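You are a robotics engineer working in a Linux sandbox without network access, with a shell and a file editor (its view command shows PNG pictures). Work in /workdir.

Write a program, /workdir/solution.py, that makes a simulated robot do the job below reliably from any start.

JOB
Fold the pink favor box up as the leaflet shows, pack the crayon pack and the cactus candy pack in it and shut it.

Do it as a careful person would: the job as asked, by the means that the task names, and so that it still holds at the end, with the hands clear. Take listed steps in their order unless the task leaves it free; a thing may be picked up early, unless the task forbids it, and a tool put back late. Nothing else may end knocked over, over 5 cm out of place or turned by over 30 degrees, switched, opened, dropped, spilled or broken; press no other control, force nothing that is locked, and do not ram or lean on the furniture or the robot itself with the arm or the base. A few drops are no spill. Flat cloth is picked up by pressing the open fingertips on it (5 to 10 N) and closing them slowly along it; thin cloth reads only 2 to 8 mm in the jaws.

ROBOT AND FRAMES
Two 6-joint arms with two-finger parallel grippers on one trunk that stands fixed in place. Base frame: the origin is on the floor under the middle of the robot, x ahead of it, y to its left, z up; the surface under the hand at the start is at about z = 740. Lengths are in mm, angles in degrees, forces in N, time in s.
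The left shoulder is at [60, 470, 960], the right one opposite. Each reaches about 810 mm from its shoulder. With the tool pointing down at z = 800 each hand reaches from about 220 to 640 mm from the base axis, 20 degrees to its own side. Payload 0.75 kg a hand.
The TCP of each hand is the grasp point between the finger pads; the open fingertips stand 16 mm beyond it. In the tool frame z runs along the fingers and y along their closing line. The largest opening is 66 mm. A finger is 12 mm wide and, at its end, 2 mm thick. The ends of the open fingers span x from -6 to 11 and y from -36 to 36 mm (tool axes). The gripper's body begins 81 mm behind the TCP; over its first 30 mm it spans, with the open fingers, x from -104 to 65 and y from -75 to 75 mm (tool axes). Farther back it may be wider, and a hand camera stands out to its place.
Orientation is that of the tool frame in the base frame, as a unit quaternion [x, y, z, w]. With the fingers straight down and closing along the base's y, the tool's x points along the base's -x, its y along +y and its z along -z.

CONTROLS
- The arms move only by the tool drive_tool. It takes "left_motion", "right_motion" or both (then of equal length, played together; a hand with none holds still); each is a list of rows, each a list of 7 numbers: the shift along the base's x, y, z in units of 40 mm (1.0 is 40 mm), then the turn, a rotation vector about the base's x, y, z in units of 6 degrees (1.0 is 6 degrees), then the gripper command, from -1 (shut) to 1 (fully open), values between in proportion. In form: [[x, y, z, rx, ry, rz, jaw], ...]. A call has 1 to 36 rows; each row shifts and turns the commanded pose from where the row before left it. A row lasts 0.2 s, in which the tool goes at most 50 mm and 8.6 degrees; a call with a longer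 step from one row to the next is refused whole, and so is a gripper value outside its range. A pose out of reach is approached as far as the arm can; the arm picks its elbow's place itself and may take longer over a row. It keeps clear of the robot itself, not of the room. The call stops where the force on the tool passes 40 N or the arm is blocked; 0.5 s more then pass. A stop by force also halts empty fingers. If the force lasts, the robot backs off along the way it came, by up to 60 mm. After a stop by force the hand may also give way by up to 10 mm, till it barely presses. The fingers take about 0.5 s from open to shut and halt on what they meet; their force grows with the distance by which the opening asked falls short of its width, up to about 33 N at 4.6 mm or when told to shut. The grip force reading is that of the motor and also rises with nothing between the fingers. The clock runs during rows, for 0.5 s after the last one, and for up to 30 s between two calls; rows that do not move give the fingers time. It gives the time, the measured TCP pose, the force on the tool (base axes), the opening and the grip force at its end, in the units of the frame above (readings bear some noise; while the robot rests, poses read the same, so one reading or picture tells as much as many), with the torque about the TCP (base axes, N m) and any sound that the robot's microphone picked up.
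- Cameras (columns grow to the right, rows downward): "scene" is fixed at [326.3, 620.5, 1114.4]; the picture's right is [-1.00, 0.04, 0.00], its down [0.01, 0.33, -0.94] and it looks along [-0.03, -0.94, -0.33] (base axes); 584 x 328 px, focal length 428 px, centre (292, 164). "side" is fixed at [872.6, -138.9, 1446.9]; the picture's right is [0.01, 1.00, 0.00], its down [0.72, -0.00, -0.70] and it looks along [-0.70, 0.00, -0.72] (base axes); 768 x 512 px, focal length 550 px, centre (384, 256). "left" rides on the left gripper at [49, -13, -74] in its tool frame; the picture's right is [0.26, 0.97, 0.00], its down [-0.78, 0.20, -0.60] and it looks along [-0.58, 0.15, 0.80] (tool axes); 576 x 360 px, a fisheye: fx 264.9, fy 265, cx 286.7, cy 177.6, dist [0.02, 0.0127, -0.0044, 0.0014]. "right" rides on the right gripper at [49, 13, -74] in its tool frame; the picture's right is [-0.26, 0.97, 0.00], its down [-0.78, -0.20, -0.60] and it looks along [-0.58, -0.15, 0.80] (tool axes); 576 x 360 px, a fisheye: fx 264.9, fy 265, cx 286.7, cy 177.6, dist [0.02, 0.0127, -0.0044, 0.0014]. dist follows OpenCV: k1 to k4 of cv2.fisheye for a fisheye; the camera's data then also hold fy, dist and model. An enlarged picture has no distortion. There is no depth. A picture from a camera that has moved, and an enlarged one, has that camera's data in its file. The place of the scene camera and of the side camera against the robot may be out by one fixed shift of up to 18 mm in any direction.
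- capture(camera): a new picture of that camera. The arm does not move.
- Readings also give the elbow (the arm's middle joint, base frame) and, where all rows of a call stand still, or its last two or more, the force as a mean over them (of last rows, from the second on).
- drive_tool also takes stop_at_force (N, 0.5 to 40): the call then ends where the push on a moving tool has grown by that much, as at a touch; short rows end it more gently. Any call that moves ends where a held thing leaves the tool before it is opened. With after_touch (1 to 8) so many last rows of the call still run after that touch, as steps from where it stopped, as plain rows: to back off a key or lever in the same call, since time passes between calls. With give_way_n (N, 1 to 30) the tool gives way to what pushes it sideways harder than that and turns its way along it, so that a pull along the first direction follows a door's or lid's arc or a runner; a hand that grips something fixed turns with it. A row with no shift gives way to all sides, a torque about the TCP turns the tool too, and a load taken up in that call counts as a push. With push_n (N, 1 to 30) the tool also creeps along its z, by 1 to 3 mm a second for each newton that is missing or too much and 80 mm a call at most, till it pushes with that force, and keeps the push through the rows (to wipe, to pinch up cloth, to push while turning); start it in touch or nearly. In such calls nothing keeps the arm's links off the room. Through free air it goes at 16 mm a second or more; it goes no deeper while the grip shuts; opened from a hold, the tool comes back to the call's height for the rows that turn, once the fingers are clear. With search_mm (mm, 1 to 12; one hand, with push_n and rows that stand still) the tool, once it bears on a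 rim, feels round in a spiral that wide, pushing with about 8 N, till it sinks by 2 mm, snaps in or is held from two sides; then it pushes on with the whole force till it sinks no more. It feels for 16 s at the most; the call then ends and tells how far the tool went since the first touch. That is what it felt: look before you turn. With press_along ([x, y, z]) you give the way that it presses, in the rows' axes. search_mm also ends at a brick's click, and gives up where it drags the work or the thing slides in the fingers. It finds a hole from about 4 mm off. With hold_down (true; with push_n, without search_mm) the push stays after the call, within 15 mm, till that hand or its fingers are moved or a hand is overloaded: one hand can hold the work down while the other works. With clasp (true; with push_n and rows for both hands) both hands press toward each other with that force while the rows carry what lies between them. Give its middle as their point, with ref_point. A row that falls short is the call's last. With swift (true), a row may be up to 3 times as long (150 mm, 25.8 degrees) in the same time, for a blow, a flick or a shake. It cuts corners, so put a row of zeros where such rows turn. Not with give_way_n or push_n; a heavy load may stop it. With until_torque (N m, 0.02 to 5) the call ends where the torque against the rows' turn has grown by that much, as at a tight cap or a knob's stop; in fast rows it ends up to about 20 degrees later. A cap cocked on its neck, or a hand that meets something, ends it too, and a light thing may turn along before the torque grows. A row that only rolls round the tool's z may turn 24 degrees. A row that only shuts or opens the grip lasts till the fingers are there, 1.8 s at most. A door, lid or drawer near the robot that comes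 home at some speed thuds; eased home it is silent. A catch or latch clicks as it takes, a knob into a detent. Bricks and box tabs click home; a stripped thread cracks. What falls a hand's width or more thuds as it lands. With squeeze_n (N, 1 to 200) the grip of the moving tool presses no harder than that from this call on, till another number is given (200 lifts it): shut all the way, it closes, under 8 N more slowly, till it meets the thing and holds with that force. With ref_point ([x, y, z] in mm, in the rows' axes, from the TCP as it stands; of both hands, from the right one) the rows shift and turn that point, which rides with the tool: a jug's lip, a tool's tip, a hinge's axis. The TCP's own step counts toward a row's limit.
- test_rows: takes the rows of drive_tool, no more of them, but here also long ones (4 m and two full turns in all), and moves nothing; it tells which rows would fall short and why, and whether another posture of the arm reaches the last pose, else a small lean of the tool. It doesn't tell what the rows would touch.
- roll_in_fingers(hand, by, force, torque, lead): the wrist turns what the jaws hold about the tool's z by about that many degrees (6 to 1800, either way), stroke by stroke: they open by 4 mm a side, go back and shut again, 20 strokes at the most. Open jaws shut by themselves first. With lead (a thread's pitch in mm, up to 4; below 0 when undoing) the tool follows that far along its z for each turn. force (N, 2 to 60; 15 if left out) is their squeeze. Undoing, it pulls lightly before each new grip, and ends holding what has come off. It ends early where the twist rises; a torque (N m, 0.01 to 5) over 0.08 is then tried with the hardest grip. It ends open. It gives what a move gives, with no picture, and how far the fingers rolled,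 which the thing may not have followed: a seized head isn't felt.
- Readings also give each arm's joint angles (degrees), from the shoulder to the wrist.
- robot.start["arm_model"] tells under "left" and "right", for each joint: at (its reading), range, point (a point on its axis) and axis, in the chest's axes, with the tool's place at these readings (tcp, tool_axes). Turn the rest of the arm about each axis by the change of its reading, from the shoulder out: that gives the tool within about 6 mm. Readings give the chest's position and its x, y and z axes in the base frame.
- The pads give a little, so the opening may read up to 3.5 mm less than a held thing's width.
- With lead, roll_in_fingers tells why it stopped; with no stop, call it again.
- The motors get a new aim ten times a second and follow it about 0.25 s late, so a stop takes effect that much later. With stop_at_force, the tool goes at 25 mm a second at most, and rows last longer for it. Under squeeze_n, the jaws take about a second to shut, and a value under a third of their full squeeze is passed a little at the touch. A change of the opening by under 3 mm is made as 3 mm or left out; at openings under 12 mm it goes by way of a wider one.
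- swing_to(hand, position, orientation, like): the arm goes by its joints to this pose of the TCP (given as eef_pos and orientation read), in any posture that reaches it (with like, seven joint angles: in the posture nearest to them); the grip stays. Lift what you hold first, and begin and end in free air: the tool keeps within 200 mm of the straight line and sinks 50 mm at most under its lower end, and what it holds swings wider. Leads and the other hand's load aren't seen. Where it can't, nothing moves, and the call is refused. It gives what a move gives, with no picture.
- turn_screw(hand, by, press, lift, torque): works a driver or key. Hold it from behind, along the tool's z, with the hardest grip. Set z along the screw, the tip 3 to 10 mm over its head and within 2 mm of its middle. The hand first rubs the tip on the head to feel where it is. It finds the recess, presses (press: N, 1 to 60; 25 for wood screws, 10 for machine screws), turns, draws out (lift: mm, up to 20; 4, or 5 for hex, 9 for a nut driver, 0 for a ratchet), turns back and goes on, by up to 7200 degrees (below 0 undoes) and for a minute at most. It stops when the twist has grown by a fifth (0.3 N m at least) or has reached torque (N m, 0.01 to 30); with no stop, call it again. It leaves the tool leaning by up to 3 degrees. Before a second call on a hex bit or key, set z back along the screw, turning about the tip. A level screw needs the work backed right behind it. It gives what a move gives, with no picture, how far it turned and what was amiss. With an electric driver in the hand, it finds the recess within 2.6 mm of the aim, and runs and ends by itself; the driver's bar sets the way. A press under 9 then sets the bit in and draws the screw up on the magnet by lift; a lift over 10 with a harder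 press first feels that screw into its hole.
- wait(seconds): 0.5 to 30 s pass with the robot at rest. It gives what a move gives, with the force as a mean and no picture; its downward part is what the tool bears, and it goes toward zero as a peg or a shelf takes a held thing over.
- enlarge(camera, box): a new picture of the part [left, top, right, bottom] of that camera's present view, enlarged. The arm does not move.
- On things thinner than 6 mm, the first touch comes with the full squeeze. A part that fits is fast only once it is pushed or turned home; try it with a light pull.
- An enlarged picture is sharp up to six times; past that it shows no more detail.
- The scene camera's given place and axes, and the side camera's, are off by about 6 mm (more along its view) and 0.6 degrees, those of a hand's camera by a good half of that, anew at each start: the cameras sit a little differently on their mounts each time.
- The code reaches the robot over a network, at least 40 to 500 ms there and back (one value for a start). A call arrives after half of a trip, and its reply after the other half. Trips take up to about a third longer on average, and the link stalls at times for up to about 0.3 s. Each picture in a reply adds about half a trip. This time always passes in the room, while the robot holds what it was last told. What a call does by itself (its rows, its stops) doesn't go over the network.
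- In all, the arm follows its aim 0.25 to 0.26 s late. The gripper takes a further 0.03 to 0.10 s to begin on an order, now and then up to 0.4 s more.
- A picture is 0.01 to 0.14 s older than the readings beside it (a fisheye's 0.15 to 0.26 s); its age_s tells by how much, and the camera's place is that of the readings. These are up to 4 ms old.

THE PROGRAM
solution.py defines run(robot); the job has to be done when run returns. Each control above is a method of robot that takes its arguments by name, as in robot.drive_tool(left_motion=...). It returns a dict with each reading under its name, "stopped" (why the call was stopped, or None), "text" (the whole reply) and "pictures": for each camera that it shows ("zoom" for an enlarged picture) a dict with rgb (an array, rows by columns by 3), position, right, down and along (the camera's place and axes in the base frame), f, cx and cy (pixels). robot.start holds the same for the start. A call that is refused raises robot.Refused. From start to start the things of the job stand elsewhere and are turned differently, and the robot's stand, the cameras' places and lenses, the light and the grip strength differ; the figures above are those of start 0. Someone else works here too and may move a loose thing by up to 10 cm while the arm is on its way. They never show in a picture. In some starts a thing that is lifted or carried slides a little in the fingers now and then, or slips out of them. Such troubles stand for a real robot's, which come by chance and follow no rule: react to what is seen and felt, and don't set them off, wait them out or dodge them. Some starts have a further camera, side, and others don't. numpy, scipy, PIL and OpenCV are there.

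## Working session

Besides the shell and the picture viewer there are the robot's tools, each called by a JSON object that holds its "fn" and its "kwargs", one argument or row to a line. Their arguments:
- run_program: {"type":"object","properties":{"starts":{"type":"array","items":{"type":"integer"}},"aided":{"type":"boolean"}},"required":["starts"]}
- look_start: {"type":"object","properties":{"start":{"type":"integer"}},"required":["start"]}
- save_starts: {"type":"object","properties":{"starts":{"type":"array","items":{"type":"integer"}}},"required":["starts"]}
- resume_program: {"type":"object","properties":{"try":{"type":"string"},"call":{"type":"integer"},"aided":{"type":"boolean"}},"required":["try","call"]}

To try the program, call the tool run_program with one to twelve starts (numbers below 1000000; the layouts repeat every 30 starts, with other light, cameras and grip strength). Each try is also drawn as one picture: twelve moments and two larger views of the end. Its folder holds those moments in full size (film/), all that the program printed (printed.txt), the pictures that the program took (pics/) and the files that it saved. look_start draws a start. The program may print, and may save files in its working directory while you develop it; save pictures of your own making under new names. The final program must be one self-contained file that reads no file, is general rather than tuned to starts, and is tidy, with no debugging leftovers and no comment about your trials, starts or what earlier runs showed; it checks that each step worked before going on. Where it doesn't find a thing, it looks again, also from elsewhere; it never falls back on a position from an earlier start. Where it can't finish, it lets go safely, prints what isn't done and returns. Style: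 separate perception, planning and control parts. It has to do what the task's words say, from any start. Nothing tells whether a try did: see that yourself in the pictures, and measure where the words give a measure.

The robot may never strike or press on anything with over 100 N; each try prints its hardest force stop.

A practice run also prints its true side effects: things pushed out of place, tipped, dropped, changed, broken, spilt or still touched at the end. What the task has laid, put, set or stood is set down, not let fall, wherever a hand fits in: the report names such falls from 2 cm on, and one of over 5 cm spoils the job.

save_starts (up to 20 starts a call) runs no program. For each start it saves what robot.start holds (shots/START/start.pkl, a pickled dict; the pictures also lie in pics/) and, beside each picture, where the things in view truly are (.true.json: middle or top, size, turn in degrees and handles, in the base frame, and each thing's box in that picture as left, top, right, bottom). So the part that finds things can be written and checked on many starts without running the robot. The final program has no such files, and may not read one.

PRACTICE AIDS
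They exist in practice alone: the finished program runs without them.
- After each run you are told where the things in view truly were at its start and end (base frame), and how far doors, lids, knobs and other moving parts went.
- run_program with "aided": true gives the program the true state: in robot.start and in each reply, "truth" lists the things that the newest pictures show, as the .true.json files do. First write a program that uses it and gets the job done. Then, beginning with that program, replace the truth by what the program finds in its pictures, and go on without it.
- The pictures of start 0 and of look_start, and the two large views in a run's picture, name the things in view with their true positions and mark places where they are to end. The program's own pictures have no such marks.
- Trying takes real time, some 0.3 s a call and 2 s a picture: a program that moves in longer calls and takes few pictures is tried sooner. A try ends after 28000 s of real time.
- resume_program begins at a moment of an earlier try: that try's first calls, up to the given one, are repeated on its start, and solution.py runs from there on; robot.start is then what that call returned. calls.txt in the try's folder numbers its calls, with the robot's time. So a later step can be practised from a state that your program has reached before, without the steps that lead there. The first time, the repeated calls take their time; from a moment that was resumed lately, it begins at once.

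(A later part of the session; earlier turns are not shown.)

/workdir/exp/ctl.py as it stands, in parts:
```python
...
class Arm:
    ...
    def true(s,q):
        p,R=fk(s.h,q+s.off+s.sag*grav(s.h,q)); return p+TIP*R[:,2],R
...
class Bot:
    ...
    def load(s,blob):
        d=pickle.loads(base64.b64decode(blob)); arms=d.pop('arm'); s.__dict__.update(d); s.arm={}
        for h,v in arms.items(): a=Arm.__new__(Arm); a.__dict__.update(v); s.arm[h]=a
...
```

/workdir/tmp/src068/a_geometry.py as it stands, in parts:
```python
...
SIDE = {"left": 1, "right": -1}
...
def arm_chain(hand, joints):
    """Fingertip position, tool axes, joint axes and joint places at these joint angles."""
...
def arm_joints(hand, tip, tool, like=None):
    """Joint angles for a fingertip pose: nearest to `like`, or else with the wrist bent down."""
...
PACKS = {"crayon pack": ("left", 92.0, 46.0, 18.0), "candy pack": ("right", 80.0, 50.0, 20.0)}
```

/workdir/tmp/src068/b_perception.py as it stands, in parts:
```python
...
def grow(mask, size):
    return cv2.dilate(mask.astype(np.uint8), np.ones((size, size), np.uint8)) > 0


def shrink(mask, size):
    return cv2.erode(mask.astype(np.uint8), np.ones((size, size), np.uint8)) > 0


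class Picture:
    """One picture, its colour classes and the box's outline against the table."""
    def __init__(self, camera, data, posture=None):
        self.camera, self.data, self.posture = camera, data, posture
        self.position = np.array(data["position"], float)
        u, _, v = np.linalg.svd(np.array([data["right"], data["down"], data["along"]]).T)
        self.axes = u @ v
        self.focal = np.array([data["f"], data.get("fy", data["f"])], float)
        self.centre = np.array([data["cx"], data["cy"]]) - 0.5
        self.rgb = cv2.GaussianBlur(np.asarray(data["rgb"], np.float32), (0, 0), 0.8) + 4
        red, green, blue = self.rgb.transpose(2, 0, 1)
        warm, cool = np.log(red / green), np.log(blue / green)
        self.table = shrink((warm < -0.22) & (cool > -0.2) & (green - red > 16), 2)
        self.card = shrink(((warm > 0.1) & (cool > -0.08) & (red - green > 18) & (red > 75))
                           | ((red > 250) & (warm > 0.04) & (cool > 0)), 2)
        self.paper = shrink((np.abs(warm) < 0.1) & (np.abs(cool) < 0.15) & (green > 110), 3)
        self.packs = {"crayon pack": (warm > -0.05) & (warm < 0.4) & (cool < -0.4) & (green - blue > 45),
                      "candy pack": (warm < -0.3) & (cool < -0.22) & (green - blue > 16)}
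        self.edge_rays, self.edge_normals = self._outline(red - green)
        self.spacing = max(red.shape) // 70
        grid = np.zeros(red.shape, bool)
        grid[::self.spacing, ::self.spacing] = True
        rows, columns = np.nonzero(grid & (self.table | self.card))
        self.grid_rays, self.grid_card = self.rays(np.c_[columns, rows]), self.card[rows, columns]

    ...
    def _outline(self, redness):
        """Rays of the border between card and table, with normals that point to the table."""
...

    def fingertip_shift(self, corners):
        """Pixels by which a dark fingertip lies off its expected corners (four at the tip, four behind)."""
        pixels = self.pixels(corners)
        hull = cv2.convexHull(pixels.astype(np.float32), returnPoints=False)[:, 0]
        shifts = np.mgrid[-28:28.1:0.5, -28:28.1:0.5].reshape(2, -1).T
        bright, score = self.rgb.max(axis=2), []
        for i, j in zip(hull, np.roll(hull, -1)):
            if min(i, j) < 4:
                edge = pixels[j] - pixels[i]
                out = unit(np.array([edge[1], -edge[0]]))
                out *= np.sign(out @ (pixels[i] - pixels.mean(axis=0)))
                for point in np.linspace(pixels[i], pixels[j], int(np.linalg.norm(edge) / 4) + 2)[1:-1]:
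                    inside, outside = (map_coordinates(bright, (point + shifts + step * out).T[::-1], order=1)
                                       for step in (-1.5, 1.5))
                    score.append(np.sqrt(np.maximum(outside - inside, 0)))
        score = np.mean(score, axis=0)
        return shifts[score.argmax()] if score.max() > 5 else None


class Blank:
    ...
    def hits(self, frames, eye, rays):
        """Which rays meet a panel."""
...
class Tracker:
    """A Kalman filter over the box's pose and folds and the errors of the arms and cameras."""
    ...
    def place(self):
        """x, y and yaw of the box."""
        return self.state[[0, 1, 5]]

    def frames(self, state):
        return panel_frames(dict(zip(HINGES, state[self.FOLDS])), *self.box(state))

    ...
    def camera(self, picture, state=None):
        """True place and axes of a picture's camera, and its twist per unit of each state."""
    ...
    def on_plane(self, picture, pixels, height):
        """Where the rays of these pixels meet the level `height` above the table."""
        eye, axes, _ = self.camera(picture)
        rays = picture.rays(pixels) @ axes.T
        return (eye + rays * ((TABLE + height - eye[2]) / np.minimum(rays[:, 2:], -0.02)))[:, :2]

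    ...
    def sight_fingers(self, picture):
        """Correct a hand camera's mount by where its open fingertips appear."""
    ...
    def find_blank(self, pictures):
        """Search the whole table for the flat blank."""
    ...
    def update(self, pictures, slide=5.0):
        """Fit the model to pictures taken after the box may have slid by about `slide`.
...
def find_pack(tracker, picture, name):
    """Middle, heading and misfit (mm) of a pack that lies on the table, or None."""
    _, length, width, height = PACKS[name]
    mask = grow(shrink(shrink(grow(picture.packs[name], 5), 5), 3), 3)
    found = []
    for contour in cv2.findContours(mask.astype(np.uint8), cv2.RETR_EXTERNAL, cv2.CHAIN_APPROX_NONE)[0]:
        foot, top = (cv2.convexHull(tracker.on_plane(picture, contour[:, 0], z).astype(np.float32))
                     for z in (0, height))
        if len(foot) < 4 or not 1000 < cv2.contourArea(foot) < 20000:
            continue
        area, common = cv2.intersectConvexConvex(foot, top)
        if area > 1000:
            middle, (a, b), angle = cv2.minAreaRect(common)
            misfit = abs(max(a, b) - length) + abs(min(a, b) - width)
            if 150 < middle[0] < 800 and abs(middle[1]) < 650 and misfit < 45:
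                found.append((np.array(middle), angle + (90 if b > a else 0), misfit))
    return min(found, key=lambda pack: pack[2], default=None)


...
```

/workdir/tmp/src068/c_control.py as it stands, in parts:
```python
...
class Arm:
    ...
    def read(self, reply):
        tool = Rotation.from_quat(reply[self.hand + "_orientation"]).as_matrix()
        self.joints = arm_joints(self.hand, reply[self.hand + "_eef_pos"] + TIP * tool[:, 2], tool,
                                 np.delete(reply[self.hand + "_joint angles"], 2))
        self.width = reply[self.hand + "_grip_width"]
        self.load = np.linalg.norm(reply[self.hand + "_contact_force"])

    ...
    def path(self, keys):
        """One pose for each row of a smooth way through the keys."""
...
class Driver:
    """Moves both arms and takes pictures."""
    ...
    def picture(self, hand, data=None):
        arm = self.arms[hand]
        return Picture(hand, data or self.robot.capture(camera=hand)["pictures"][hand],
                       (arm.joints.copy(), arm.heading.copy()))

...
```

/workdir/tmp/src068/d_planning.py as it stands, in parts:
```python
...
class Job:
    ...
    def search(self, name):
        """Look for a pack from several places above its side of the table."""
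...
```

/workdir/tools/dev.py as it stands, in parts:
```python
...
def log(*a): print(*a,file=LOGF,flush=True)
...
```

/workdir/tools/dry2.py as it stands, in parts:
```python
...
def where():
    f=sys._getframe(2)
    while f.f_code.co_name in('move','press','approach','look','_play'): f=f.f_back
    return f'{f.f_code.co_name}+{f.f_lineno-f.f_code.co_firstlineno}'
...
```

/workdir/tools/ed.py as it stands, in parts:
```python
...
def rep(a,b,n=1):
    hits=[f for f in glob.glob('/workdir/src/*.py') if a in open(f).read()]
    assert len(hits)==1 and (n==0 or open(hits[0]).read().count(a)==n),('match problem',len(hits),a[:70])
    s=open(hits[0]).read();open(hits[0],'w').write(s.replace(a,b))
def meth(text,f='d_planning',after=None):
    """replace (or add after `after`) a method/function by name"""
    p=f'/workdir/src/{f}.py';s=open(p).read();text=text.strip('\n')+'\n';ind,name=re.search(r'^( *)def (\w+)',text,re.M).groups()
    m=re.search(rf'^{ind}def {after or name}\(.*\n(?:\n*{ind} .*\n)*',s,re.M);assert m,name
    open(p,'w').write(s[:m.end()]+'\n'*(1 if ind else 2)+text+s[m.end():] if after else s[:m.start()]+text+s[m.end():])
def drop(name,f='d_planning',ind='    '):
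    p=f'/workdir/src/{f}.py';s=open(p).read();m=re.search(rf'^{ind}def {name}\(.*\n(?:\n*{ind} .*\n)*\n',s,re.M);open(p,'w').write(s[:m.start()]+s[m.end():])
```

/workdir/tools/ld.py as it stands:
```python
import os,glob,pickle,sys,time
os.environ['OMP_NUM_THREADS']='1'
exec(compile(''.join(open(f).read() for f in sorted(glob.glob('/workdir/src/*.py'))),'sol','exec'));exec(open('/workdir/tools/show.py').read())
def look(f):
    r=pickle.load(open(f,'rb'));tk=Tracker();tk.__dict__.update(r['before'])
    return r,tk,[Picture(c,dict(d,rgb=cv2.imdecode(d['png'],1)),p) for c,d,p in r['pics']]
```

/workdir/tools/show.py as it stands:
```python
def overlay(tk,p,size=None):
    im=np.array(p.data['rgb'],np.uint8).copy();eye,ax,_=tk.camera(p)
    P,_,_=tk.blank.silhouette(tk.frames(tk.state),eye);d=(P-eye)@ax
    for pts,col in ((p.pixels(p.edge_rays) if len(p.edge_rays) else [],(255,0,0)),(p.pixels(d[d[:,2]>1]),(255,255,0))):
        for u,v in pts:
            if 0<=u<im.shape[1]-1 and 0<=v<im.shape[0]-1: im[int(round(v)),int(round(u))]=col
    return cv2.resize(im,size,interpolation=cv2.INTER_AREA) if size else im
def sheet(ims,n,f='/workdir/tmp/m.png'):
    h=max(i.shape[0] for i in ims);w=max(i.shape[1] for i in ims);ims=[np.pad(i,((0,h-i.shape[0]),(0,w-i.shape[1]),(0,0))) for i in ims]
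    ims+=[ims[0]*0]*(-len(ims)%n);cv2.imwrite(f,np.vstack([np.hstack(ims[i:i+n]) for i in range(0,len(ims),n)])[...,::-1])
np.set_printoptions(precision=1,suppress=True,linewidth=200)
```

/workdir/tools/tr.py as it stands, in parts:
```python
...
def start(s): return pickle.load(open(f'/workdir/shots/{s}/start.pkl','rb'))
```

View /workdir/tmp/v.png

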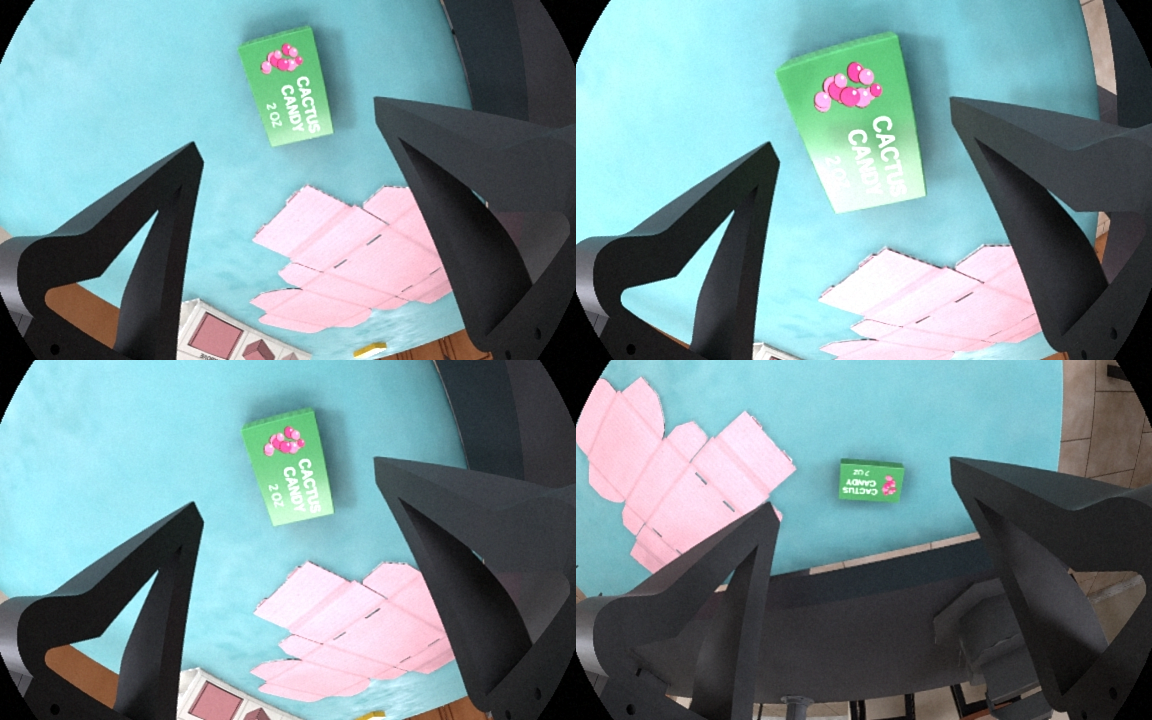

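```bash
cd /workdir && cat runs/068_start65/pics/045_right.json; echo; sed -n 20,45p runs/068_start65/calls.txt | cut -c1-150; python3 - <<'E'
import cv2, numpy as np
im=cv2.imread('runs/068_start65/pics/045_right.png')[:,:,::-1].astype(np.float32)
im=cv2.GaussianBlur(im,(0,0),.8)+4
for y in range(40,230,10):
    x=int(222+(y-70)*0.4)+8
    r,g,b=im[y,x];print(y,x,im[y,x].round(),np.log(r/g).round(2),np.log(b/g).round(2))
for p in ((230,280),(200,370),(120,180),(60,330),(20,300)):
    r,g,b=im[p];print(p,im[p].round(),np.log(r/g).round(2),np.log(b/g).round(2))
E
ls runs | tail -70 | tr '\n' ' '; du -sh runs; df -h /workdir | tail -1; nproc
```

```text
{"position": [260.4, -370.3, 866.9], "right": [-0.7913, 0.6113, 0.0128], "down": [0.4899, 0.6214, 0.6115], "along": [0.3659, 0.49, -0.7912], "f": 264.9, "cx": 286.7, "cy": 177.6, "fy": 265.0, "dist": [0.02, 0.0127, -0.0044, 0.0014], "model": "fisheye", "age_s": 0.19}
20 27.9 s capture
21 28.4 s capture
22 28.8 s enlarge
23 33.0 s drive_tool
24 33.3 s capture
25 35.2 s drive_tool
26 36.9 s drive_tool
27 37.2 s capture
28 42.2 s drive_tool
29 45.2 s drive_tool
30 47.9 s drive_tool
31 51.7 s drive_tool
32 56.3 s drive_tool
33 56.7 s capture
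34 58.6 s drive_tool
35 60.1 s drive_tool
36 60.4 s capture
37 62.4 s drive_tool
38 62.7 s capture
39 67.5 s drive_tool
40 67.8 s capture
41 72.6 s drive_tool
42 72.9 s capture
43 77.7 s drive_tool
44 78.0 s capture
45 82.8 s drive_tool
40 218 [127. 195. 203.] -0.42 0.04
50 222 [111. 171. 180.] -0.43 0.05
60 226 [112. 208. 145.] -0.62 -0.36
70 230 [ 99. 202. 128.] -0.71 -0.46
80 234 [104. 207. 132.] -0.69 -0.45
90 238 [116. 217. 143.] -0.63 -0.42
100 242 [259. 196. 257.] 0.28 0.27
110 246 [243. 199. 231.] 0.2 0.15
120 250 [138. 229. 162.] -0.5 -0.35
130 254 [148. 223. 167.] -0.41 -0.29
140 258 [164. 230. 182.] -0.34 -0.24
150 262 [199. 257. 215.] -0.26 -0.18
160 266 [225. 257. 239.] -0.13 -0.07
170 270 [233. 258. 247.] -0.1 -0.04
180 274 [237. 257. 249.] -0.08 -0.03
190 278 [243. 259. 254.] -0.06 -0.02
200 282 [246. 259. 256.] -0.05 -0.01
210 286 [165. 220. 222.] -0.29 0.01
220 290 [167. 228. 239.] -0.31 0.05
(230, 280) [171. 242. 254.] -0.35 0.05
(200, 370) [155. 222. 234.] -0.36 0.06
(120, 180) [161. 243. 255.] -0.41 0.05
(60, 330) [ 65. 112. 117.] -0.55 0.04
(20, 300) [106. 176. 185.] -0.51 0.05
060_start0 060_start10 060_start14 060_start3 061_start0 061_start1 061_start2 061_start3 061_start4 061_start5 061_start6 061_start7 062_start11 062_start12 062_start14 062_start2 062_start4 062_start5 062_start6 062_start7 062_start8 062_start9 063_start1 063_start13 063_start15 063_start16 063_start17 063_start18 063_start19 063_start33 063_start6 063_start8 064_start18 065_start18 066_start15 066_start18 066_start30 066_start31 066_start32 066_start34 066_start37 066_start40 066_start41 066_start44 066_start46 066_start49 067_start18 067_start34 067_start35 067_start36 067_start37 067_start38 067_start39 067_start42 067_start43 067_start45 067_start46 067_start47 068_start47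 068_start48 068_start60 068_start61 068_start62 068_start63 068_start64 068_start65 068_start66 068_start67 068_start68 068_start69 6.7G	runs
/dev/vda        252G  8.2G   74G  11% /
2
```

```bash
cd /workdir && cat > tools/packpics.py <<'E'
# collects the single pictures taken in pick/search with the tracker state of the look before
exec(open('/workdir/tools/ld.py').read())
import json
out=[]
for run in sorted(glob.glob('runs/06[2-9]_*')+glob.glob('runs/07*')):
    calls=[l.split() for l in open(run+'/calls.txt') if l[0].isdigit()]
    calls=[(int(c[0]),c[3]) for c in calls if len(c)>3]
    pics=[p for p in sorted(glob.glob(run+'/pics/*.png'),key=lambda p:int(os.path.basename(p).split('_')[0])) if not os.path.basename(p).startswith('000')]
    shots=[i for i,c in enumerate(calls) if c[1] in('capture','enlarge')]
    if len(shots)!=len(pics): print(run,len(shots),len(pics))
    looks=sorted((int(re.search(r'look(\d+)',f).group(1)),f) for f in glob.glob(run+'/look*.pkl'))
    if not looks: continue
    for i,p in zip(shots,pics):
        if 0<i<len(calls)-1 and calls[i-1][1]=='drive_tool' and calls[i+1][1]=='drive_tool':
            prev=[f for n,f in looks if n<calls[i][0]]
            if not prev: continue
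            r=pickle.load(open(prev[-1],'rb'))
            hand=os.path.basename(p).split('_')[1][:-4]
            if hand not in SIDE: continue
            c,d,post=[x for x in r['pics'] if x[0]==hand][0]
            tip,tool=arm_chain(hand,post[0])[:2]
            A=lambda d:np.array([d['right'],d['down'],d['along']]).T
            mount=tool.T@A(d);off=(np.array(d['position'])-tip)@tool
            j=json.load(open(p[:-3]+'json'))
            u,_,v=np.linalg.svd(A(j)@mount.T);t=u@v
            q=arm_joints(hand,np.array(j['position'])-t@off,t)
            out.append((p,hand,j,q,r['before']['state'],r['before'].keys().__len__()))
pickle.dump(out,open('tmp/packpics.pkl','wb'));print(len(out))
E
python3 tools/packpics.py
cat > tools/packev.py <<'E'
exec(open('/workdir/tools/ld.py').read())
tk=Tracker();res=[]
for p,hand,j,q,state,_ in pickle.load(open('tmp/packpics.pkl','rb')):
    tk.state=state
    pic=Picture(hand,dict(j,rgb=cv2.imread(p)[:,:,::-1]),(q,np.zeros(6)))
    name=[n for n in PACKS if PACKS[n][0]==hand][0]
    f=find_pack(tk,pic,name)
    res.append((p,j['position'][2]-740,f))
pickle.dump(res,open(sys.argv[1],'wb'))
for hand in SIDE:
  for lo,hi in((0,160),(160,250),(250,900)):
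    m=np.array([f[2] if f else 99 for p,z,f in res if lo<z<=hi and hand in p])
    if len(m):print(hand,lo,len(m),np.percentile(m,[50,75,90,95,99,100]).round(1),(m>16).sum())
E
python3 tools/packev.py tmp/pe_old.pkl
```

```text
runs/064_start18 126 37
runs/065_start18 231 142
510
left 0 108 [ 2.6  3.7  5.1  6.2 16.3 37.5] 2
left 160 111 [ 1.5  2.1  2.6  3.2  4.  18.4] 1
left 250 3 [ 3.9 51.4 80.  89.5 97.1 99. ] 1
right 0 117 [ 4.5  6.5 32.7 34.7 43.2 99. ] 22
right 160 146 [ 3.7 14.2 22.6 23.7 28.6 99. ] 23
right 250 25 [4.1 4.3 4.5 5.2 6.2 6.5] 0
```

```bash
cd /workdir && cat tools/ed.py && python3 - <<'E'
import pickle
for p,z,f in pickle.load(open('tmp/pe_old.pkl','rb')):
    if (not f or f[2]>8) and '068_start65' not in p: print(p,round(z),f and round(f[2],1))
E
python3 - <<'E'
import re
s=open('/workdir/src/b_perception.py').read()
s=s.replace('''    mask = grow(shrink(shrink(grow(picture.packs[name], 5), 5), 3), 3)
''','''    mask = picture.pack_mask(name)
''')
s=s.replace('''        self.edge_rays, self.edge_normals = self._outline(red - green)
''','''        self.no_pack = (self.table & (cool > 0.3 * warm)) | self.card | (self.rgb.max(axis=2) < 60)
        self.edge_rays, self.edge_normals = self._outline(red - green)
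''')
s=s.replace('''    def fingertip_shift(self''','''    def pack_mask(self, name):
        """A pack's colour, spread to the nearest sharp edges so as to take in what glare has bleached."""
        seeds = np.where(shrink(self.packs[name], 3), 2, shrink(self.no_pack, 3)).astype(np.int32)
        return grow(shrink(cv2.watershed(np.uint8(self.rgb - 4), seeds) == 2, 5), 5)

    def fingertip_shift(self''')
open('/workdir/src/b_perception.py','w').write(s)
E
python3 tools/packev.py tmp/pe_new.pkl
```

```text
import glob,re
def rep(a,b,n=1):
    hits=[f for f in glob.glob('/workdir/src/*.py') if a in open(f).read()]
    assert len(hits)==1 and (n==0 or open(hits[0]).read().count(a)==n),('match problem',len(hits),a[:70])
    s=open(hits[0]).read();open(hits[0],'w').write(s.replace(a,b))
def meth(text,f='d_planning',after=None):
    """replace (or add after `after`) a method/function by name"""
    p=f'/workdir/src/{f}.py';s=open(p).read();text=text.strip('\n')+'\n';ind,name=re.search(r'^( *)def (\w+)',text,re.M).groups()
    m=re.search(rf'^{ind}def {after or name}\(.*\n(?:\n*{ind} .*\n)*',s,re.M);assert m,name
    open(p,'w').write(s[:m.end()]+'\n'*(1 if ind else 2)+text+s[m.end():] if after else s[:m.start()]+text+s[m.end():])
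def drop(name,f='d_planning',ind='    '):
    p=f'/workdir/src/{f}.py';s=open(p).read();m=re.search(rf'^{ind}def {name}\(.*\n(?:\n*{ind} .*\n)*\n',s,re.M);open(p,'w').write(s[:m.start()]+s[m.end():])
runs/062_start14/pics/042_right.png 126 44.1
runs/062_start14/pics/044_right.png 195 28.8
runs/062_start4/pics/032_left.png 131 17.0
runs/062_start8/pics/042_right.png 131 9.1
runs/063_start8/pics/042_right.png 132 8.9
runs/066_start18/pics/043_right.png 126 27.7
runs/066_start18/pics/046_right.png 198 12.2
runs/067_start35/pics/042_right.png 126 None
runs/067_start35/pics/044_right.png 197 None
runs/067_start38/pics/043_right.png 131 9.2
runs/068_start61/pics/032_left.png 112 37.5
runs/068_start61/pics/034_left.png 193 18.4
runs/068_start61/pics/037_left.png 328 None
runs/068_start68/pics/044_right.png 132 38.5
runs/068_start68/pics/047_right.png 195 15.7
left 0 108 [ 3.6  4.5  5.9  6.9 17.3 39.7] 2
left 160 111 [ 2.8  3.4  4.1  4.4  5.3 22.1] 1
left 250 3 [ 3.5 51.3 79.9 89.5 97.1 99. ] 1
right 0 117 [ 3.8  4.8  6.1  8.9 90.3 99. ] 5
right 160 146 [ 3.4  3.8  4.5  6.6 68.  99. ] 4
right 250 25 [4.7 4.9 5.1 5.2 6.2 6.5] 0
```

```bash
cd /workdir && cat > tools/packshow.py <<'E'
exec(open('/workdir/tools/ld.py').read())
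import json
ims=[]
for p,z,f in sorted(pickle.load(open('tmp/pe_new.pkl','rb')),key=lambda r:-(r[2][2] if r[2] else 99))[:12]:
    print(p,round(z),f and round(f[2],1))
    im=cv2.imread(p);pic=Picture('left',dict(json.load(open(p[:-3]+'json')),rgb=im[:,:,::-1]))
    m=pic.pack_mask('crayon pack' if 'left' in p else 'candy pack')
    cv2.drawContours(im,cv2.findContours(m.astype(np.uint8),0,1)[0],-1,(0,0,255),1)
    ims.append(im[:280,110:490])
cv2.imwrite('tmp/v.png',np.vstack([np.hstack(ims[i:i+4]) for i in(0,4,8)]))
E
python3 tools/packshow.py
```

```text
runs/062_start6/pics/354_right.png 206 None
runs/062_start6/pics/357_right.png 131 None
runs/067_start35/pics/042_right.png 126 None
runs/067_start35/pics/044_right.png 197 None
runs/068_start61/pics/037_left.png 328 None
runs/062_start14/pics/042_right.png 126 44.5
runs/068_start61/pics/032_left.png 112 39.7
runs/068_start68/pics/044_right.png 132 39.6
runs/062_start14/pics/044_right.png 195 30.0
runs/066_start18/pics/043_right.png 126 29.1
runs/068_start61/pics/034_left.png 193 22.1
runs/062_start4/pics/032_left.png 131 18.1
```

View /workdir/tmp/v.png

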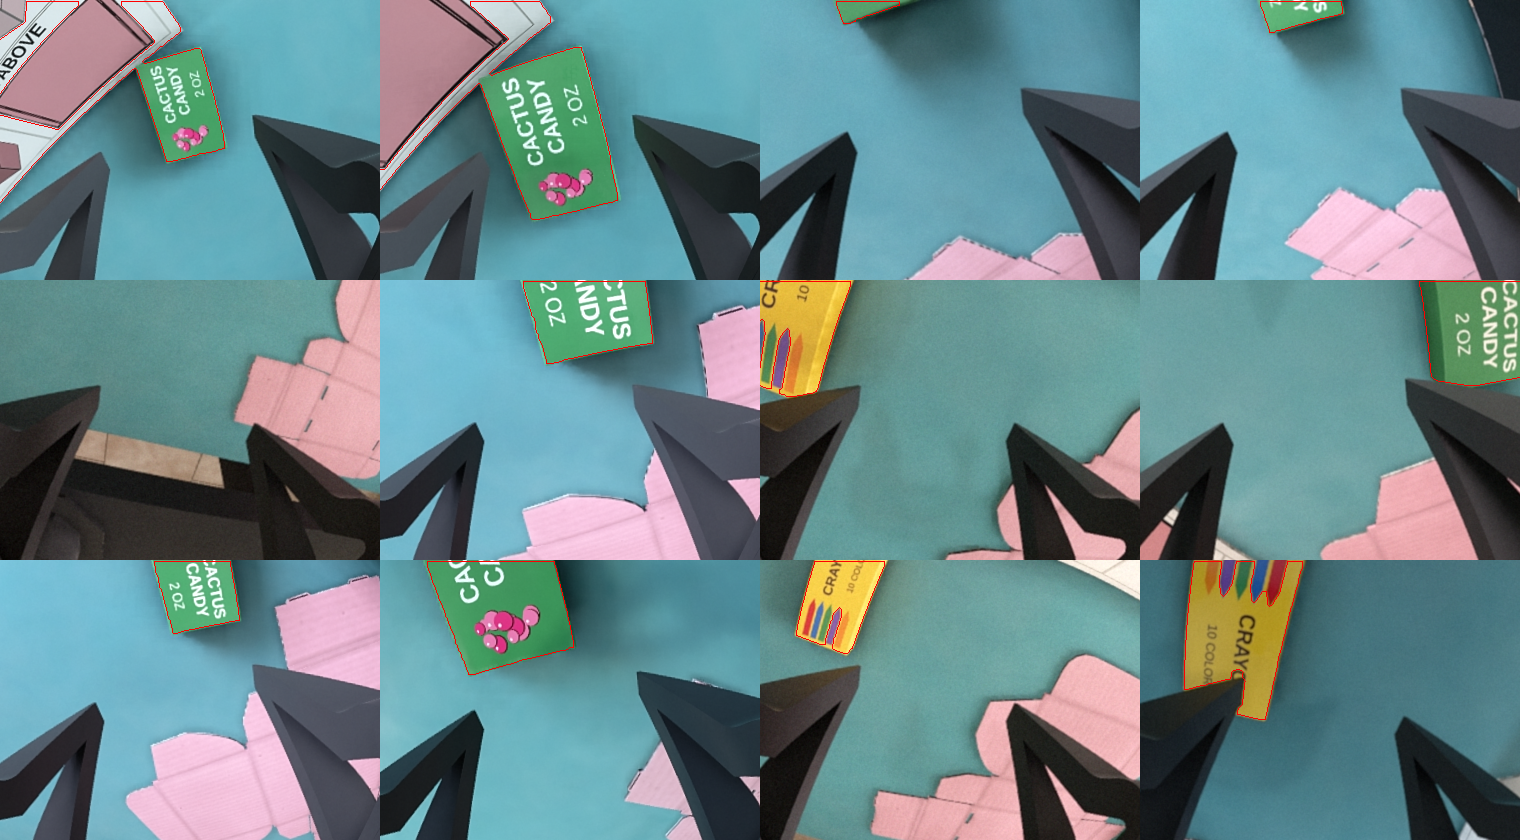

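```bash
cd /workdir && python3 - <<'E'
exec(open('tools/ed.py').read())
drop('pack_mask','b_perception')
meth('''
    def pack_outlines(self, name):
        """Outlines of a pack's colour: as it is, and spread to the nearest edges to take in what glare has bleached."""
        seeds = np.where(shrink(self.packs[name], 3), 2, shrink(self.no_pack, 3)).astype(np.int32)
        for mask in (shrink(grow(self.packs[name], 5), 5), cv2.watershed(np.uint8(self.rgb - 4), seeds) == 2):
            mask = grow(shrink(mask, 3), 3).astype(np.uint8)
            yield from cv2.findContours(mask, cv2.RETR_EXTERNAL, cv2.CHAIN_APPROX_NONE)[0]
''','b_perception',after='_outline')
rep('''    mask = picture.pack_mask(name)
''','')
rep('''cv2.findContours(mask.astype(np.uint8), cv2.RETR_EXTERNAL, cv2.CHAIN_APPROX_NONE)[0]:''','picture.pack_outlines(name):')
E
python3 tools/packev.py tmp/pe_new.pkl; ls shots | tr '\n' ' '
```

```text
left 0 108 [ 2.6  3.7  5.   6.1 16.3 37.5] 2
left 160 111 [ 1.4  2.   2.6  3.1  4.  18.4] 1
left 250 3 [ 3.5 51.3 79.9 89.5 97.1 99. ] 1
right 0 117 [ 3.8  4.6  5.6  8.5 43.2 99. ] 4
right 160 146 [ 3.2  3.6  4.2  5.2 22.9 99. ] 2
right 250 25 [4.1 4.2 4.4 4.4 5.2 5.4] 0
0 1 10 11 12 13 14 15 16 17 18 19 2 3 4 5 6 7 8 9 
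```

{"fn": "save_starts", "kwargs": {
  "starts": [300,301,302,303,304,305,306,307,308,309,310,311,312,313,314,315,316,317,318,319]
}}

```text
shots/300: start.pkl, pics/000_scene.true.json, pics/000_right.true.json, pics/000_left.true.json, pics/000_side.true.json
shots/301: start.pkl, pics/000_scene.true.json, pics/000_right.true.json, pics/000_left.true.json, pics/000_side.true.json
shots/302: start.pkl, pics/000_scene.true.json, pics/000_right.true.json, pics/000_left.true.json, pics/000_side.true.json
shots/303: start.pkl, pics/000_scene.true.json, pics/000_right.true.json, pics/000_left.true.json, pics/000_side.true.json
shots/304: start.pkl, pics/000_scene.true.json, pics/000_right.true.json, pics/000_left.true.json, pics/000_side.true.json
shots/305: start.pkl, pics/000_scene.true.json, pics/000_right.true.json, pics/000_left.true.json, pics/000_side.true.json
shots/306: start.pkl, pics/000_scene.true.json, pics/000_right.true.json, pics/000_left.true.json, pics/000_side.true.json
shots/307: start.pkl, pics/000_scene.true.json, pics/000_right.true.json, pics/000_left.true.json, pics/000_side.true.json
shots/308: start.pkl, pics/000_scene.true.json, pics/000_right.true.json, pics/000_left.true.json, pics/000_side.true.json
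shots/309: start.pkl, pics/000_scene.true.json, pics/000_right.true.json, pics/000_left.true.json, pics/000_side.true.json
shots/310: start.pkl, pics/000_scene.true.json, pics/000_right.true.json, pics/000_left.true.json, pics/000_side.true.json
shots/311: start.pkl, pics/000_scene.true.json, pics/000_right.true.json, pics/000_left.true.json, pics/000_side.true.json
shots/312: start.pkl, pics/000_scene.true.json, pics/000_right.true.json, pics/000_left.true.json, pics/000_side.true.json
shots/313: start.pkl, pics/000_scene.true.json, pics/000_right.true.json, pics/000_left.true.json, pics/000_side.true.json
shots/314: start.pkl, pics/000_scene.true.json, pics/000_right.true.json, pics/000_left.true.json, pics/000_side.true.json
shots/315: start.pkl, pics/000_scene.true.json, pics/000_right.true.json, pics/000_left.true.json, pics/000_side.true.json
shots/316: start.pkl, pics/000_scene.true.json, pics/000_right.true.json, pics/000_left.true.json, pics/000_side.true.json
shots/317: start.pkl, pics/000_scene.true.json, pics/000_right.true.json, pics/000_left.true.json, pics/000_side.true.json
shots/318: start.pkl, pics/000_scene.true.json, pics/000_right.true.json, pics/000_left.true.json, pics/000_side.true.json
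shots/319: start.pkl, pics/000_scene.true.json, pics/000_right.true.json, pics/000_left.true.json, pics/000_side.true.json
```

{"fn": "save_starts", "kwargs": {
  "starts": [330,331,332,333,334,335,336,337,338,339,340,341,342,343,344,345,346,347,348,349]
}}

```text
shots/330: start.pkl, pics/000_scene.true.json, pics/000_right.true.json, pics/000_left.true.json, pics/000_side.true.json
shots/331: start.pkl, pics/000_scene.true.json, pics/000_right.true.json, pics/000_left.true.json, pics/000_side.true.json
shots/332: start.pkl, pics/000_scene.true.json, pics/000_right.true.json, pics/000_left.true.json, pics/000_side.true.json
shots/333: start.pkl, pics/000_scene.true.json, pics/000_right.true.json, pics/000_left.true.json, pics/000_side.true.json
shots/334: start.pkl, pics/000_scene.true.json, pics/000_right.true.json, pics/000_left.true.json, pics/000_side.true.json
shots/335: start.pkl, pics/000_scene.true.json, pics/000_right.true.json, pics/000_left.true.json, pics/000_side.true.json
shots/336: start.pkl, pics/000_scene.true.json, pics/000_right.true.json, pics/000_left.true.json, pics/000_side.true.json
shots/337: start.pkl, pics/000_scene.true.json, pics/000_right.true.json, pics/000_left.true.json, pics/000_side.true.json
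shots/338: start.pkl, pics/000_scene.true.json, pics/000_right.true.json, pics/000_left.true.json, pics/000_side.true.json
shots/339: start.pkl, pics/000_scene.true.json, pics/000_right.true.json, pics/000_left.true.json, pics/000_side.true.json
shots/340: start.pkl, pics/000_scene.true.json, pics/000_right.true.json, pics/000_left.true.json, pics/000_side.true.json
shots/341: start.pkl, pics/000_scene.true.json, pics/000_right.true.json, pics/000_left.true.json, pics/000_side.true.json
shots/342: start.pkl, pics/000_scene.true.json, pics/000_right.true.json, pics/000_left.true.json, pics/000_side.true.json
shots/343: start.pkl, pics/000_scene.true.json, pics/000_right.true.json, pics/000_left.true.json, pics/000_side.true.json
shots/344: start.pkl, pics/000_scene.true.json, pics/000_right.true.json, pics/000_left.true.json, pics/000_side.true.json
shots/345: start.pkl, pics/000_scene.true.json, pics/000_right.true.json, pics/000_left.true.json, pics/000_side.true.json
shots/346: start.pkl, pics/000_scene.true.json, pics/000_right.true.json, pics/000_left.true.json, pics/000_side.true.json
shots/347: start.pkl, pics/000_scene.true.json, pics/000_right.true.json, pics/000_left.true.json, pics/000_side.true.json
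shots/348: start.pkl, pics/000_scene.true.json, pics/000_right.true.json, pics/000_left.true.json, pics/000_side.true.json
shots/349: start.pkl, pics/000_scene.true.json, pics/000_right.true.json, pics/000_left.true.json, pics/000_side.true.json
```

{"fn": "save_starts", "kwargs": {
  "starts": [360,361,362,363,364,365,366,367,368,369,370,371,372,373,374,375,376,377,378,379]
}}

```text
shots/360: start.pkl, pics/000_scene.true.json, pics/000_right.true.json, pics/000_left.true.json, pics/000_side.true.json
shots/361: start.pkl, pics/000_scene.true.json, pics/000_right.true.json, pics/000_left.true.json, pics/000_side.true.json
shots/362: start.pkl, pics/000_scene.true.json, pics/000_right.true.json, pics/000_left.true.json, pics/000_side.true.json
shots/363: start.pkl, pics/000_scene.true.json, pics/000_right.true.json, pics/000_left.true.json, pics/000_side.true.json
shots/364: start.pkl, pics/000_scene.true.json, pics/000_right.true.json, pics/000_left.true.json, pics/000_side.true.json
shots/365: start.pkl, pics/000_scene.true.json, pics/000_right.true.json, pics/000_left.true.json, pics/000_side.true.json
shots/366: start.pkl, pics/000_scene.true.json, pics/000_right.true.json, pics/000_left.true.json, pics/000_side.true.json
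shots/367: start.pkl, pics/000_scene.true.json, pics/000_right.true.json, pics/000_left.true.json, pics/000_side.true.json
shots/368: start.pkl, pics/000_scene.true.json, pics/000_right.true.json, pics/000_left.true.json, pics/000_side.true.json
shots/369: start.pkl, pics/000_scene.true.json, pics/000_right.true.json, pics/000_left.true.json, pics/000_side.true.json
shots/370: start.pkl, pics/000_scene.true.json, pics/000_right.true.json, pics/000_left.true.json, pics/000_side.true.json
shots/371: start.pkl, pics/000_scene.true.json, pics/000_right.true.json, pics/000_left.true.json, pics/000_side.true.json
shots/372: start.pkl, pics/000_scene.true.json, pics/000_right.true.json, pics/000_left.true.json, pics/000_side.true.json
shots/373: start.pkl, pics/000_scene.true.json, pics/000_right.true.json, pics/000_left.true.json, pics/000_side.true.json
shots/374: start.pkl, pics/000_scene.true.json, pics/000_right.true.json, pics/000_left.true.json, pics/000_side.true.json
shots/375: start.pkl, pics/000_scene.true.json, pics/000_right.true.json, pics/000_left.true.json, pics/000_side.true.json
shots/376: start.pkl, pics/000_scene.true.json, pics/000_right.true.json, pics/000_left.true.json, pics/000_side.true.json
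shots/377: start.pkl, pics/000_scene.true.json, pics/000_right.true.json, pics/000_left.true.json, pics/000_side.true.json
shots/378: start.pkl, pics/000_scene.true.json, pics/000_right.true.json, pics/000_left.true.json, pics/000_side.true.json
shots/379: start.pkl, pics/000_scene.true.json, pics/000_right.true.json, pics/000_left.true.json, pics/000_side.true.json
```

{"fn": "save_starts", "kwargs": {
  "starts": [390,391,392,393,394,395,396,397,398,399,400,401,402,403,404,405,406,407,408,409]
}}

```text
shots/390: start.pkl, pics/000_scene.true.json, pics/000_right.true.json, pics/000_left.true.json, pics/000_side.true.json
shots/391: start.pkl, pics/000_scene.true.json, pics/000_right.true.json, pics/000_left.true.json, pics/000_side.true.json
shots/392: start.pkl, pics/000_scene.true.json, pics/000_right.true.json, pics/000_left.true.json, pics/000_side.true.json
shots/393: start.pkl, pics/000_scene.true.json, pics/000_right.true.json, pics/000_left.true.json, pics/000_side.true.json
shots/394: start.pkl, pics/000_scene.true.json, pics/000_right.true.json, pics/000_left.true.json, pics/000_side.true.json
shots/395: start.pkl, pics/000_scene.true.json, pics/000_right.true.json, pics/000_left.true.json, pics/000_side.true.json
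shots/396: start.pkl, pics/000_scene.true.json, pics/000_right.true.json, pics/000_left.true.json, pics/000_side.true.json
shots/397: start.pkl, pics/000_scene.true.json, pics/000_right.true.json, pics/000_left.true.json, pics/000_side.true.json
shots/398: start.pkl, pics/000_scene.true.json, pics/000_right.true.json, pics/000_left.true.json, pics/000_side.true.json
shots/399: start.pkl, pics/000_scene.true.json, pics/000_right.true.json, pics/000_left.true.json, pics/000_side.true.json
shots/400: start.pkl, pics/000_scene.true.json, pics/000_right.true.json, pics/000_left.true.json, pics/000_side.true.json
shots/401: start.pkl, pics/000_scene.true.json, pics/000_right.true.json, pics/000_left.true.json, pics/000_side.true.json
shots/402: start.pkl, pics/000_scene.true.json, pics/000_right.true.json, pics/000_left.true.json, pics/000_side.true.json
shots/403: start.pkl, pics/000_scene.true.json, pics/000_right.true.json, pics/000_left.true.json, pics/000_side.true.json
shots/404: start.pkl, pics/000_scene.true.json, pics/000_right.true.json, pics/000_left.true.json, pics/000_side.true.json
shots/405: start.pkl, pics/000_scene.true.json, pics/000_right.true.json, pics/000_left.true.json, pics/000_side.true.json
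shots/406: start.pkl, pics/000_scene.true.json, pics/000_right.true.json, pics/000_left.true.json, pics/000_side.true.json
shots/407: start.pkl, pics/000_scene.true.json, pics/000_right.true.json, pics/000_left.true.json, pics/000_side.true.json
shots/408: start.pkl, pics/000_scene.true.json, pics/000_right.true.json, pics/000_left.true.json, pics/000_side.true.json
shots/409: start.pkl, pics/000_scene.true.json, pics/000_right.true.json, pics/000_left.true.json, pics/000_side.true.json
```

```bash
cd /workdir && cat shots/300/pics/000_left.true.json | head -c 900; echo; cat > tools/lights.py <<'E'
exec(open('/workdir/tools/ld.py').read())
import json
class R:
    def __init__(s,st): s.start=st
rows=[]
for n in map(int,sys.argv[2:]):
    st=pickle.load(open(f'shots/{n}/start.pkl','rb'))
    tk=Tracker();dr=Driver(R(st),tk)
    pics=[dr.picture(h,st['pictures'][h]) for h in SIDE]
    sight=[tk.sight_fingers(p) for p in pics]
    pics.append(dr.scene)
    tk.find_blank(pics);fit=tk.update(pics,1)
    stats=[]
    for p in pics:
        eye,axes,_=tk.camera(p);h,w=p.table.shape
        px=np.mgrid[0:w:2,0:h:2].reshape(2,-1).T
        rays=p.rays(px.astype(float))@axes.T
        hit=tk.blank.hits(tk.frames(tk.state),eye,rays).reshape(w//2,h//2)
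        pl=tk.on_plane(p,px.astype(float),0)
        rgb=p.rgb[px[:,1],px[:,0]];warm,cool=np.log(rgb[:,0]/rgb[:,1]),np.log(rgb[:,2]/rgb[:,1])
        card=shrink(hit,5).ravel()&(rgb.max(1)>90)
        tab=~grow(hit,7).ravel()&(pl[:,0]>220)&(pl[:,0]<560)&(np.abs(pl[:,1])<450)&(rgb.max(1)>60)&(warm<-0.12)
        q=lambda v:np.percentile(v,[10,50,90]) if len(v)>30 else [np.nan]*3
        stats.append(np.r_[q(warm[tab]),q(cool[tab]),q(warm[card]),q(cool[card]),q(rgb[card,0]),p.table[px[tab,1],px[tab,0]].mean(),p.card[px[card,1],px[card,0]].mean() if card.sum()>30 else np.nan])
    packs=[min([f[2] for f in (find_pack(tk,p,name) for p in pics) if f],default=99) for name in PACKS]
    rows.append((n,sight,fit,tk.place(),np.array(stats),packs))
pickle.dump(rows,open(sys.argv[1],'wb'))
E
(python3 tools/lights.py tmp/l1.pkl $(seq 300 319) $(seq 330 349) & python3 tools/lights.py tmp/l2.pkl $(seq 360 379) $(seq 390 409); wait)
python3 - <<'E'
import pickle,numpy as np
np.set_printoptions(precision=2,suppress=True,linewidth=200)
rows=pickle.load(open('tmp/l1.pkl','rb'))+pickle.load(open('tmp/l2.pkl','rb'))
S=np.array([r[4] for r in rows])
for c in range(3):
    print(np.nanpercentile(S[:,c],[0,5,50,95,100],axis=0))
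print(sorted((round(r[2][1],2),round(r[2][0]),r[0]) for r in rows)[:8])
print(sorted((round(r[2][0]),round(r[2][1],2),r[0]) for r in rows)[:8])
print([(r[0],r[1]) for r in rows if not all(r[1])])
for k in(15,16):print(sorted((round(float(r[4][c,k]),2),c,r[0]) for r in rows for c in range(3) if r[4][c,k]==r[4][c,k])[:10])
E
```

```text
{"time_s": 0.0, "things": [{"name": "pink favor box", "centre": [247.0, -71.0, 741.0], "size": [176.0, 113.0, 3.0], "yaw": -92.0, "tilt": 0, "foot_top_z": [740.0, 743.0], "box": [91, -135, 324, 29]}, {"name": "crayon pack", "centre": [419.0, 97.0, 749.0], "size": [92.0, 46.0, 18.0], "yaw": 40.0, "tilt": 0, "foot_top_z": [740.0, 758.0], "box": [299, 68, 364, 151]}, {"name": "pink favor box inside", "top": [251.0, -72.0, 743.0], "size": [132.0, 86.0], "yaw": -92.0}, {"name": "cactus candy pack", "centre": [391.0, -376.0, 750.0], "size": [80.0, 50.0, 20.0], "yaw": -105.0, "tilt": 0, "foot_top_z": [740.0, 760.0], "box": [-19, 8, 51, 96]}, {"name": "pink favor box left back ear", "centre": [333.0, 36.0, 741.0], "handles": [[330.0, 55.0, 741.0]], "moves": "turns", "axis": [1.0, -0.03, 0.0], "pivot": [334.0, 11.0, 741.0], "now": 0.0, "shut_open": [90.0, 0.0], "box": [272, 3, 331, 52]}, {"name":
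[[ -0.6   -0.56  -0.49  -0.04  -0.03  -0.01  -0.45   0.09   0.13   0.     0.01   0.01 103.2  180.87 188.46   0.93   0.82]
 [ -0.53  -0.5   -0.47  -0.01   0.     0.01   0.1    0.14   0.17   0.03   0.04   0.04 172.78 193.01 198.86   0.95   0.94]
 [ -0.47  -0.43  -0.39   0.04   0.06   0.07   0.19   0.21   0.24   0.07   0.08   0.09 210.62 226.95 233.95   0.97   0.99]
 [ -0.4   -0.36  -0.32   0.08   0.09   0.1    0.29   0.3    0.31   0.11   0.12   0.13 253.32 258.33 258.91   0.99   1.  ]
 [ -0.38  -0.34  -0.28   0.11   0.13   0.14   0.32   0.34   0.35   0.16   0.17   0.17 257.37 258.63 258.96   1.     1.  ]]
[[ -0.62  -0.57  -0.51  -0.23  -0.02  -0.01  -0.22   0.05   0.07   0.     0.01   0.02  78.41 166.83 171.28   0.86   0.  ]
 [ -0.53  -0.49  -0.45  -0.05   0.01   0.02   0.07   0.12   0.17   0.03   0.03   0.04 155.5  202.94 206.32   0.9    0.9 ]
 [ -0.48  -0.43  -0.39   0.03   0.05   0.06   0.21   0.23   0.24   0.07   0.08   0.09 213.65 227.17 231.98   0.94   0.99]
 [ -0.42  -0.38  -0.33   0.09   0.1    0.11   0.28   0.29   0.31   0.12   0.13   0.14 248.65 258.11 258.87   0.99   1.  ]
 [ -0.35  -0.31  -0.27   0.12   0.14   0.15   0.33   0.35   0.38   0.13   0.16   0.17 256.6  258.65 258.97   1.     1.  ]]
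[[ -0.56  -0.53  -0.49  -0.09  -0.03  -0.02  -0.31   0.11   0.15  -0.     0.01   0.01 112.95 166.86 177.94   0.89   0.83]
 [ -0.54  -0.5   -0.47  -0.02   0.     0.01   0.12   0.15   0.18   0.03   0.04   0.05 166.73 188.86 195.42   0.91   0.99]
 [ -0.48  -0.44  -0.4    0.04   0.06   0.07   0.22   0.23   0.26   0.08   0.09   0.1  206.06 220.07 226.7    0.96   1.  ]
 [ -0.4   -0.37  -0.33   0.08   0.1    0.11   0.28   0.29   0.31   0.13   0.14   0.14 237.98 248.9  252.16   0.99   1.  ]
 [ -0.37  -0.32  -0.25   0.11   0.12   0.14   0.34   0.35   0.37   0.14   0.15   0.16 254.53 258.09 258.79   0.99   1.  ]]
[(np.float64(0.27), 609, 362), (np.float64(0.82), 2271, 319), (np.float64(0.97), 2256, 393), (np.float64(0.97), 2275, 400), (np.float64(0.97), 2690, 315), (np.float64(0.98), 1731, 409), (np.float64(0.98), 1799, 374), (np.float64(0.98), 2052, 368)]
[(609, np.float64(0.27), 362), (1731, np.float64(0.98), 409), (1799, np.float64(0.98), 374), (1801, np.float64(0.99), 397), (1940, np.float64(0.99), 396), (1996, np.float64(0.99), 404), (2020, np.float64(0.99), 360), (2052, np.float64(0.98), 368)]
[]
[(0.86, 1, 306), (0.87, 1, 396), (0.89, 1, 336), (0.89, 1, 372), (0.89, 2, 374), (0.9, 1, 300), (0.9, 1, 312), (0.9, 1, 366), (0.9, 1, 393), (0.9, 2, 312)]
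[(0.0, 1, 409), (0.82, 0, 336), (0.82, 1, 345), (0.83, 2, 362), (0.84, 0, 319), (0.87, 0, 318), (0.87, 1, 332), (0.88, 1, 376), (0.9, 0, 362), (0.9, 1, 391)]
```

```bash
cd /workdir && python3 - <<'E'
import pickle,json,numpy as np,cv2
np.set_printoptions(precision=2,suppress=True,linewidth=200)
rows=pickle.load(open('tmp/l1.pkl','rb'))+pickle.load(open('tmp/l2.pkl','rb'))
for r in rows:
    t=[t for t in json.load(open(f'shots/{r[0]}/pics/000_scene.true.json'))['things'] if t['name']=='pink favor box'][0]
    d=r[3]-np.r_[t['centre'][:2],t['yaw']+90]
    if np.abs(d).max()>14 or r[0] in(362,319,409):print(r[0],r[3],t['centre'],t['yaw']+90,d,np.round(r[2],2),np.round(r[5]))
ims=[]
for n in (362,319,409):
    ims.append(np.hstack([cv2.resize(cv2.imread(f'shots/{n}/pics/000_{c}.png'),(480,290)) for c in('left','right','scene')]))
cv2.imwrite('tmp/v.png',np.vstack(ims))
E
```

```text
319 [357.91 -58.06 -20.65] [346.0, -62.0, 741.0] -20.0 [11.91  3.94 -0.65] [2270.76    0.82] [6. 6.]
362 [400. -60.  60.] [374.0, -34.0, 741.0] 34.0 [ 26. -26.  26.] [608.98   0.27] [1. 2.]
374 [335.65 -50.16 -38.55] [350.0, -52.0, 741.0] -39.0 [-14.35   1.84   0.45] [1798.83    0.98] [3. 2.]
409 [342.93 -71.65 -20.37] [346.0, -62.0, 741.0] -20.0 [-3.07 -9.65 -0.37] [1731.45    0.98] [6. 6.]
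```

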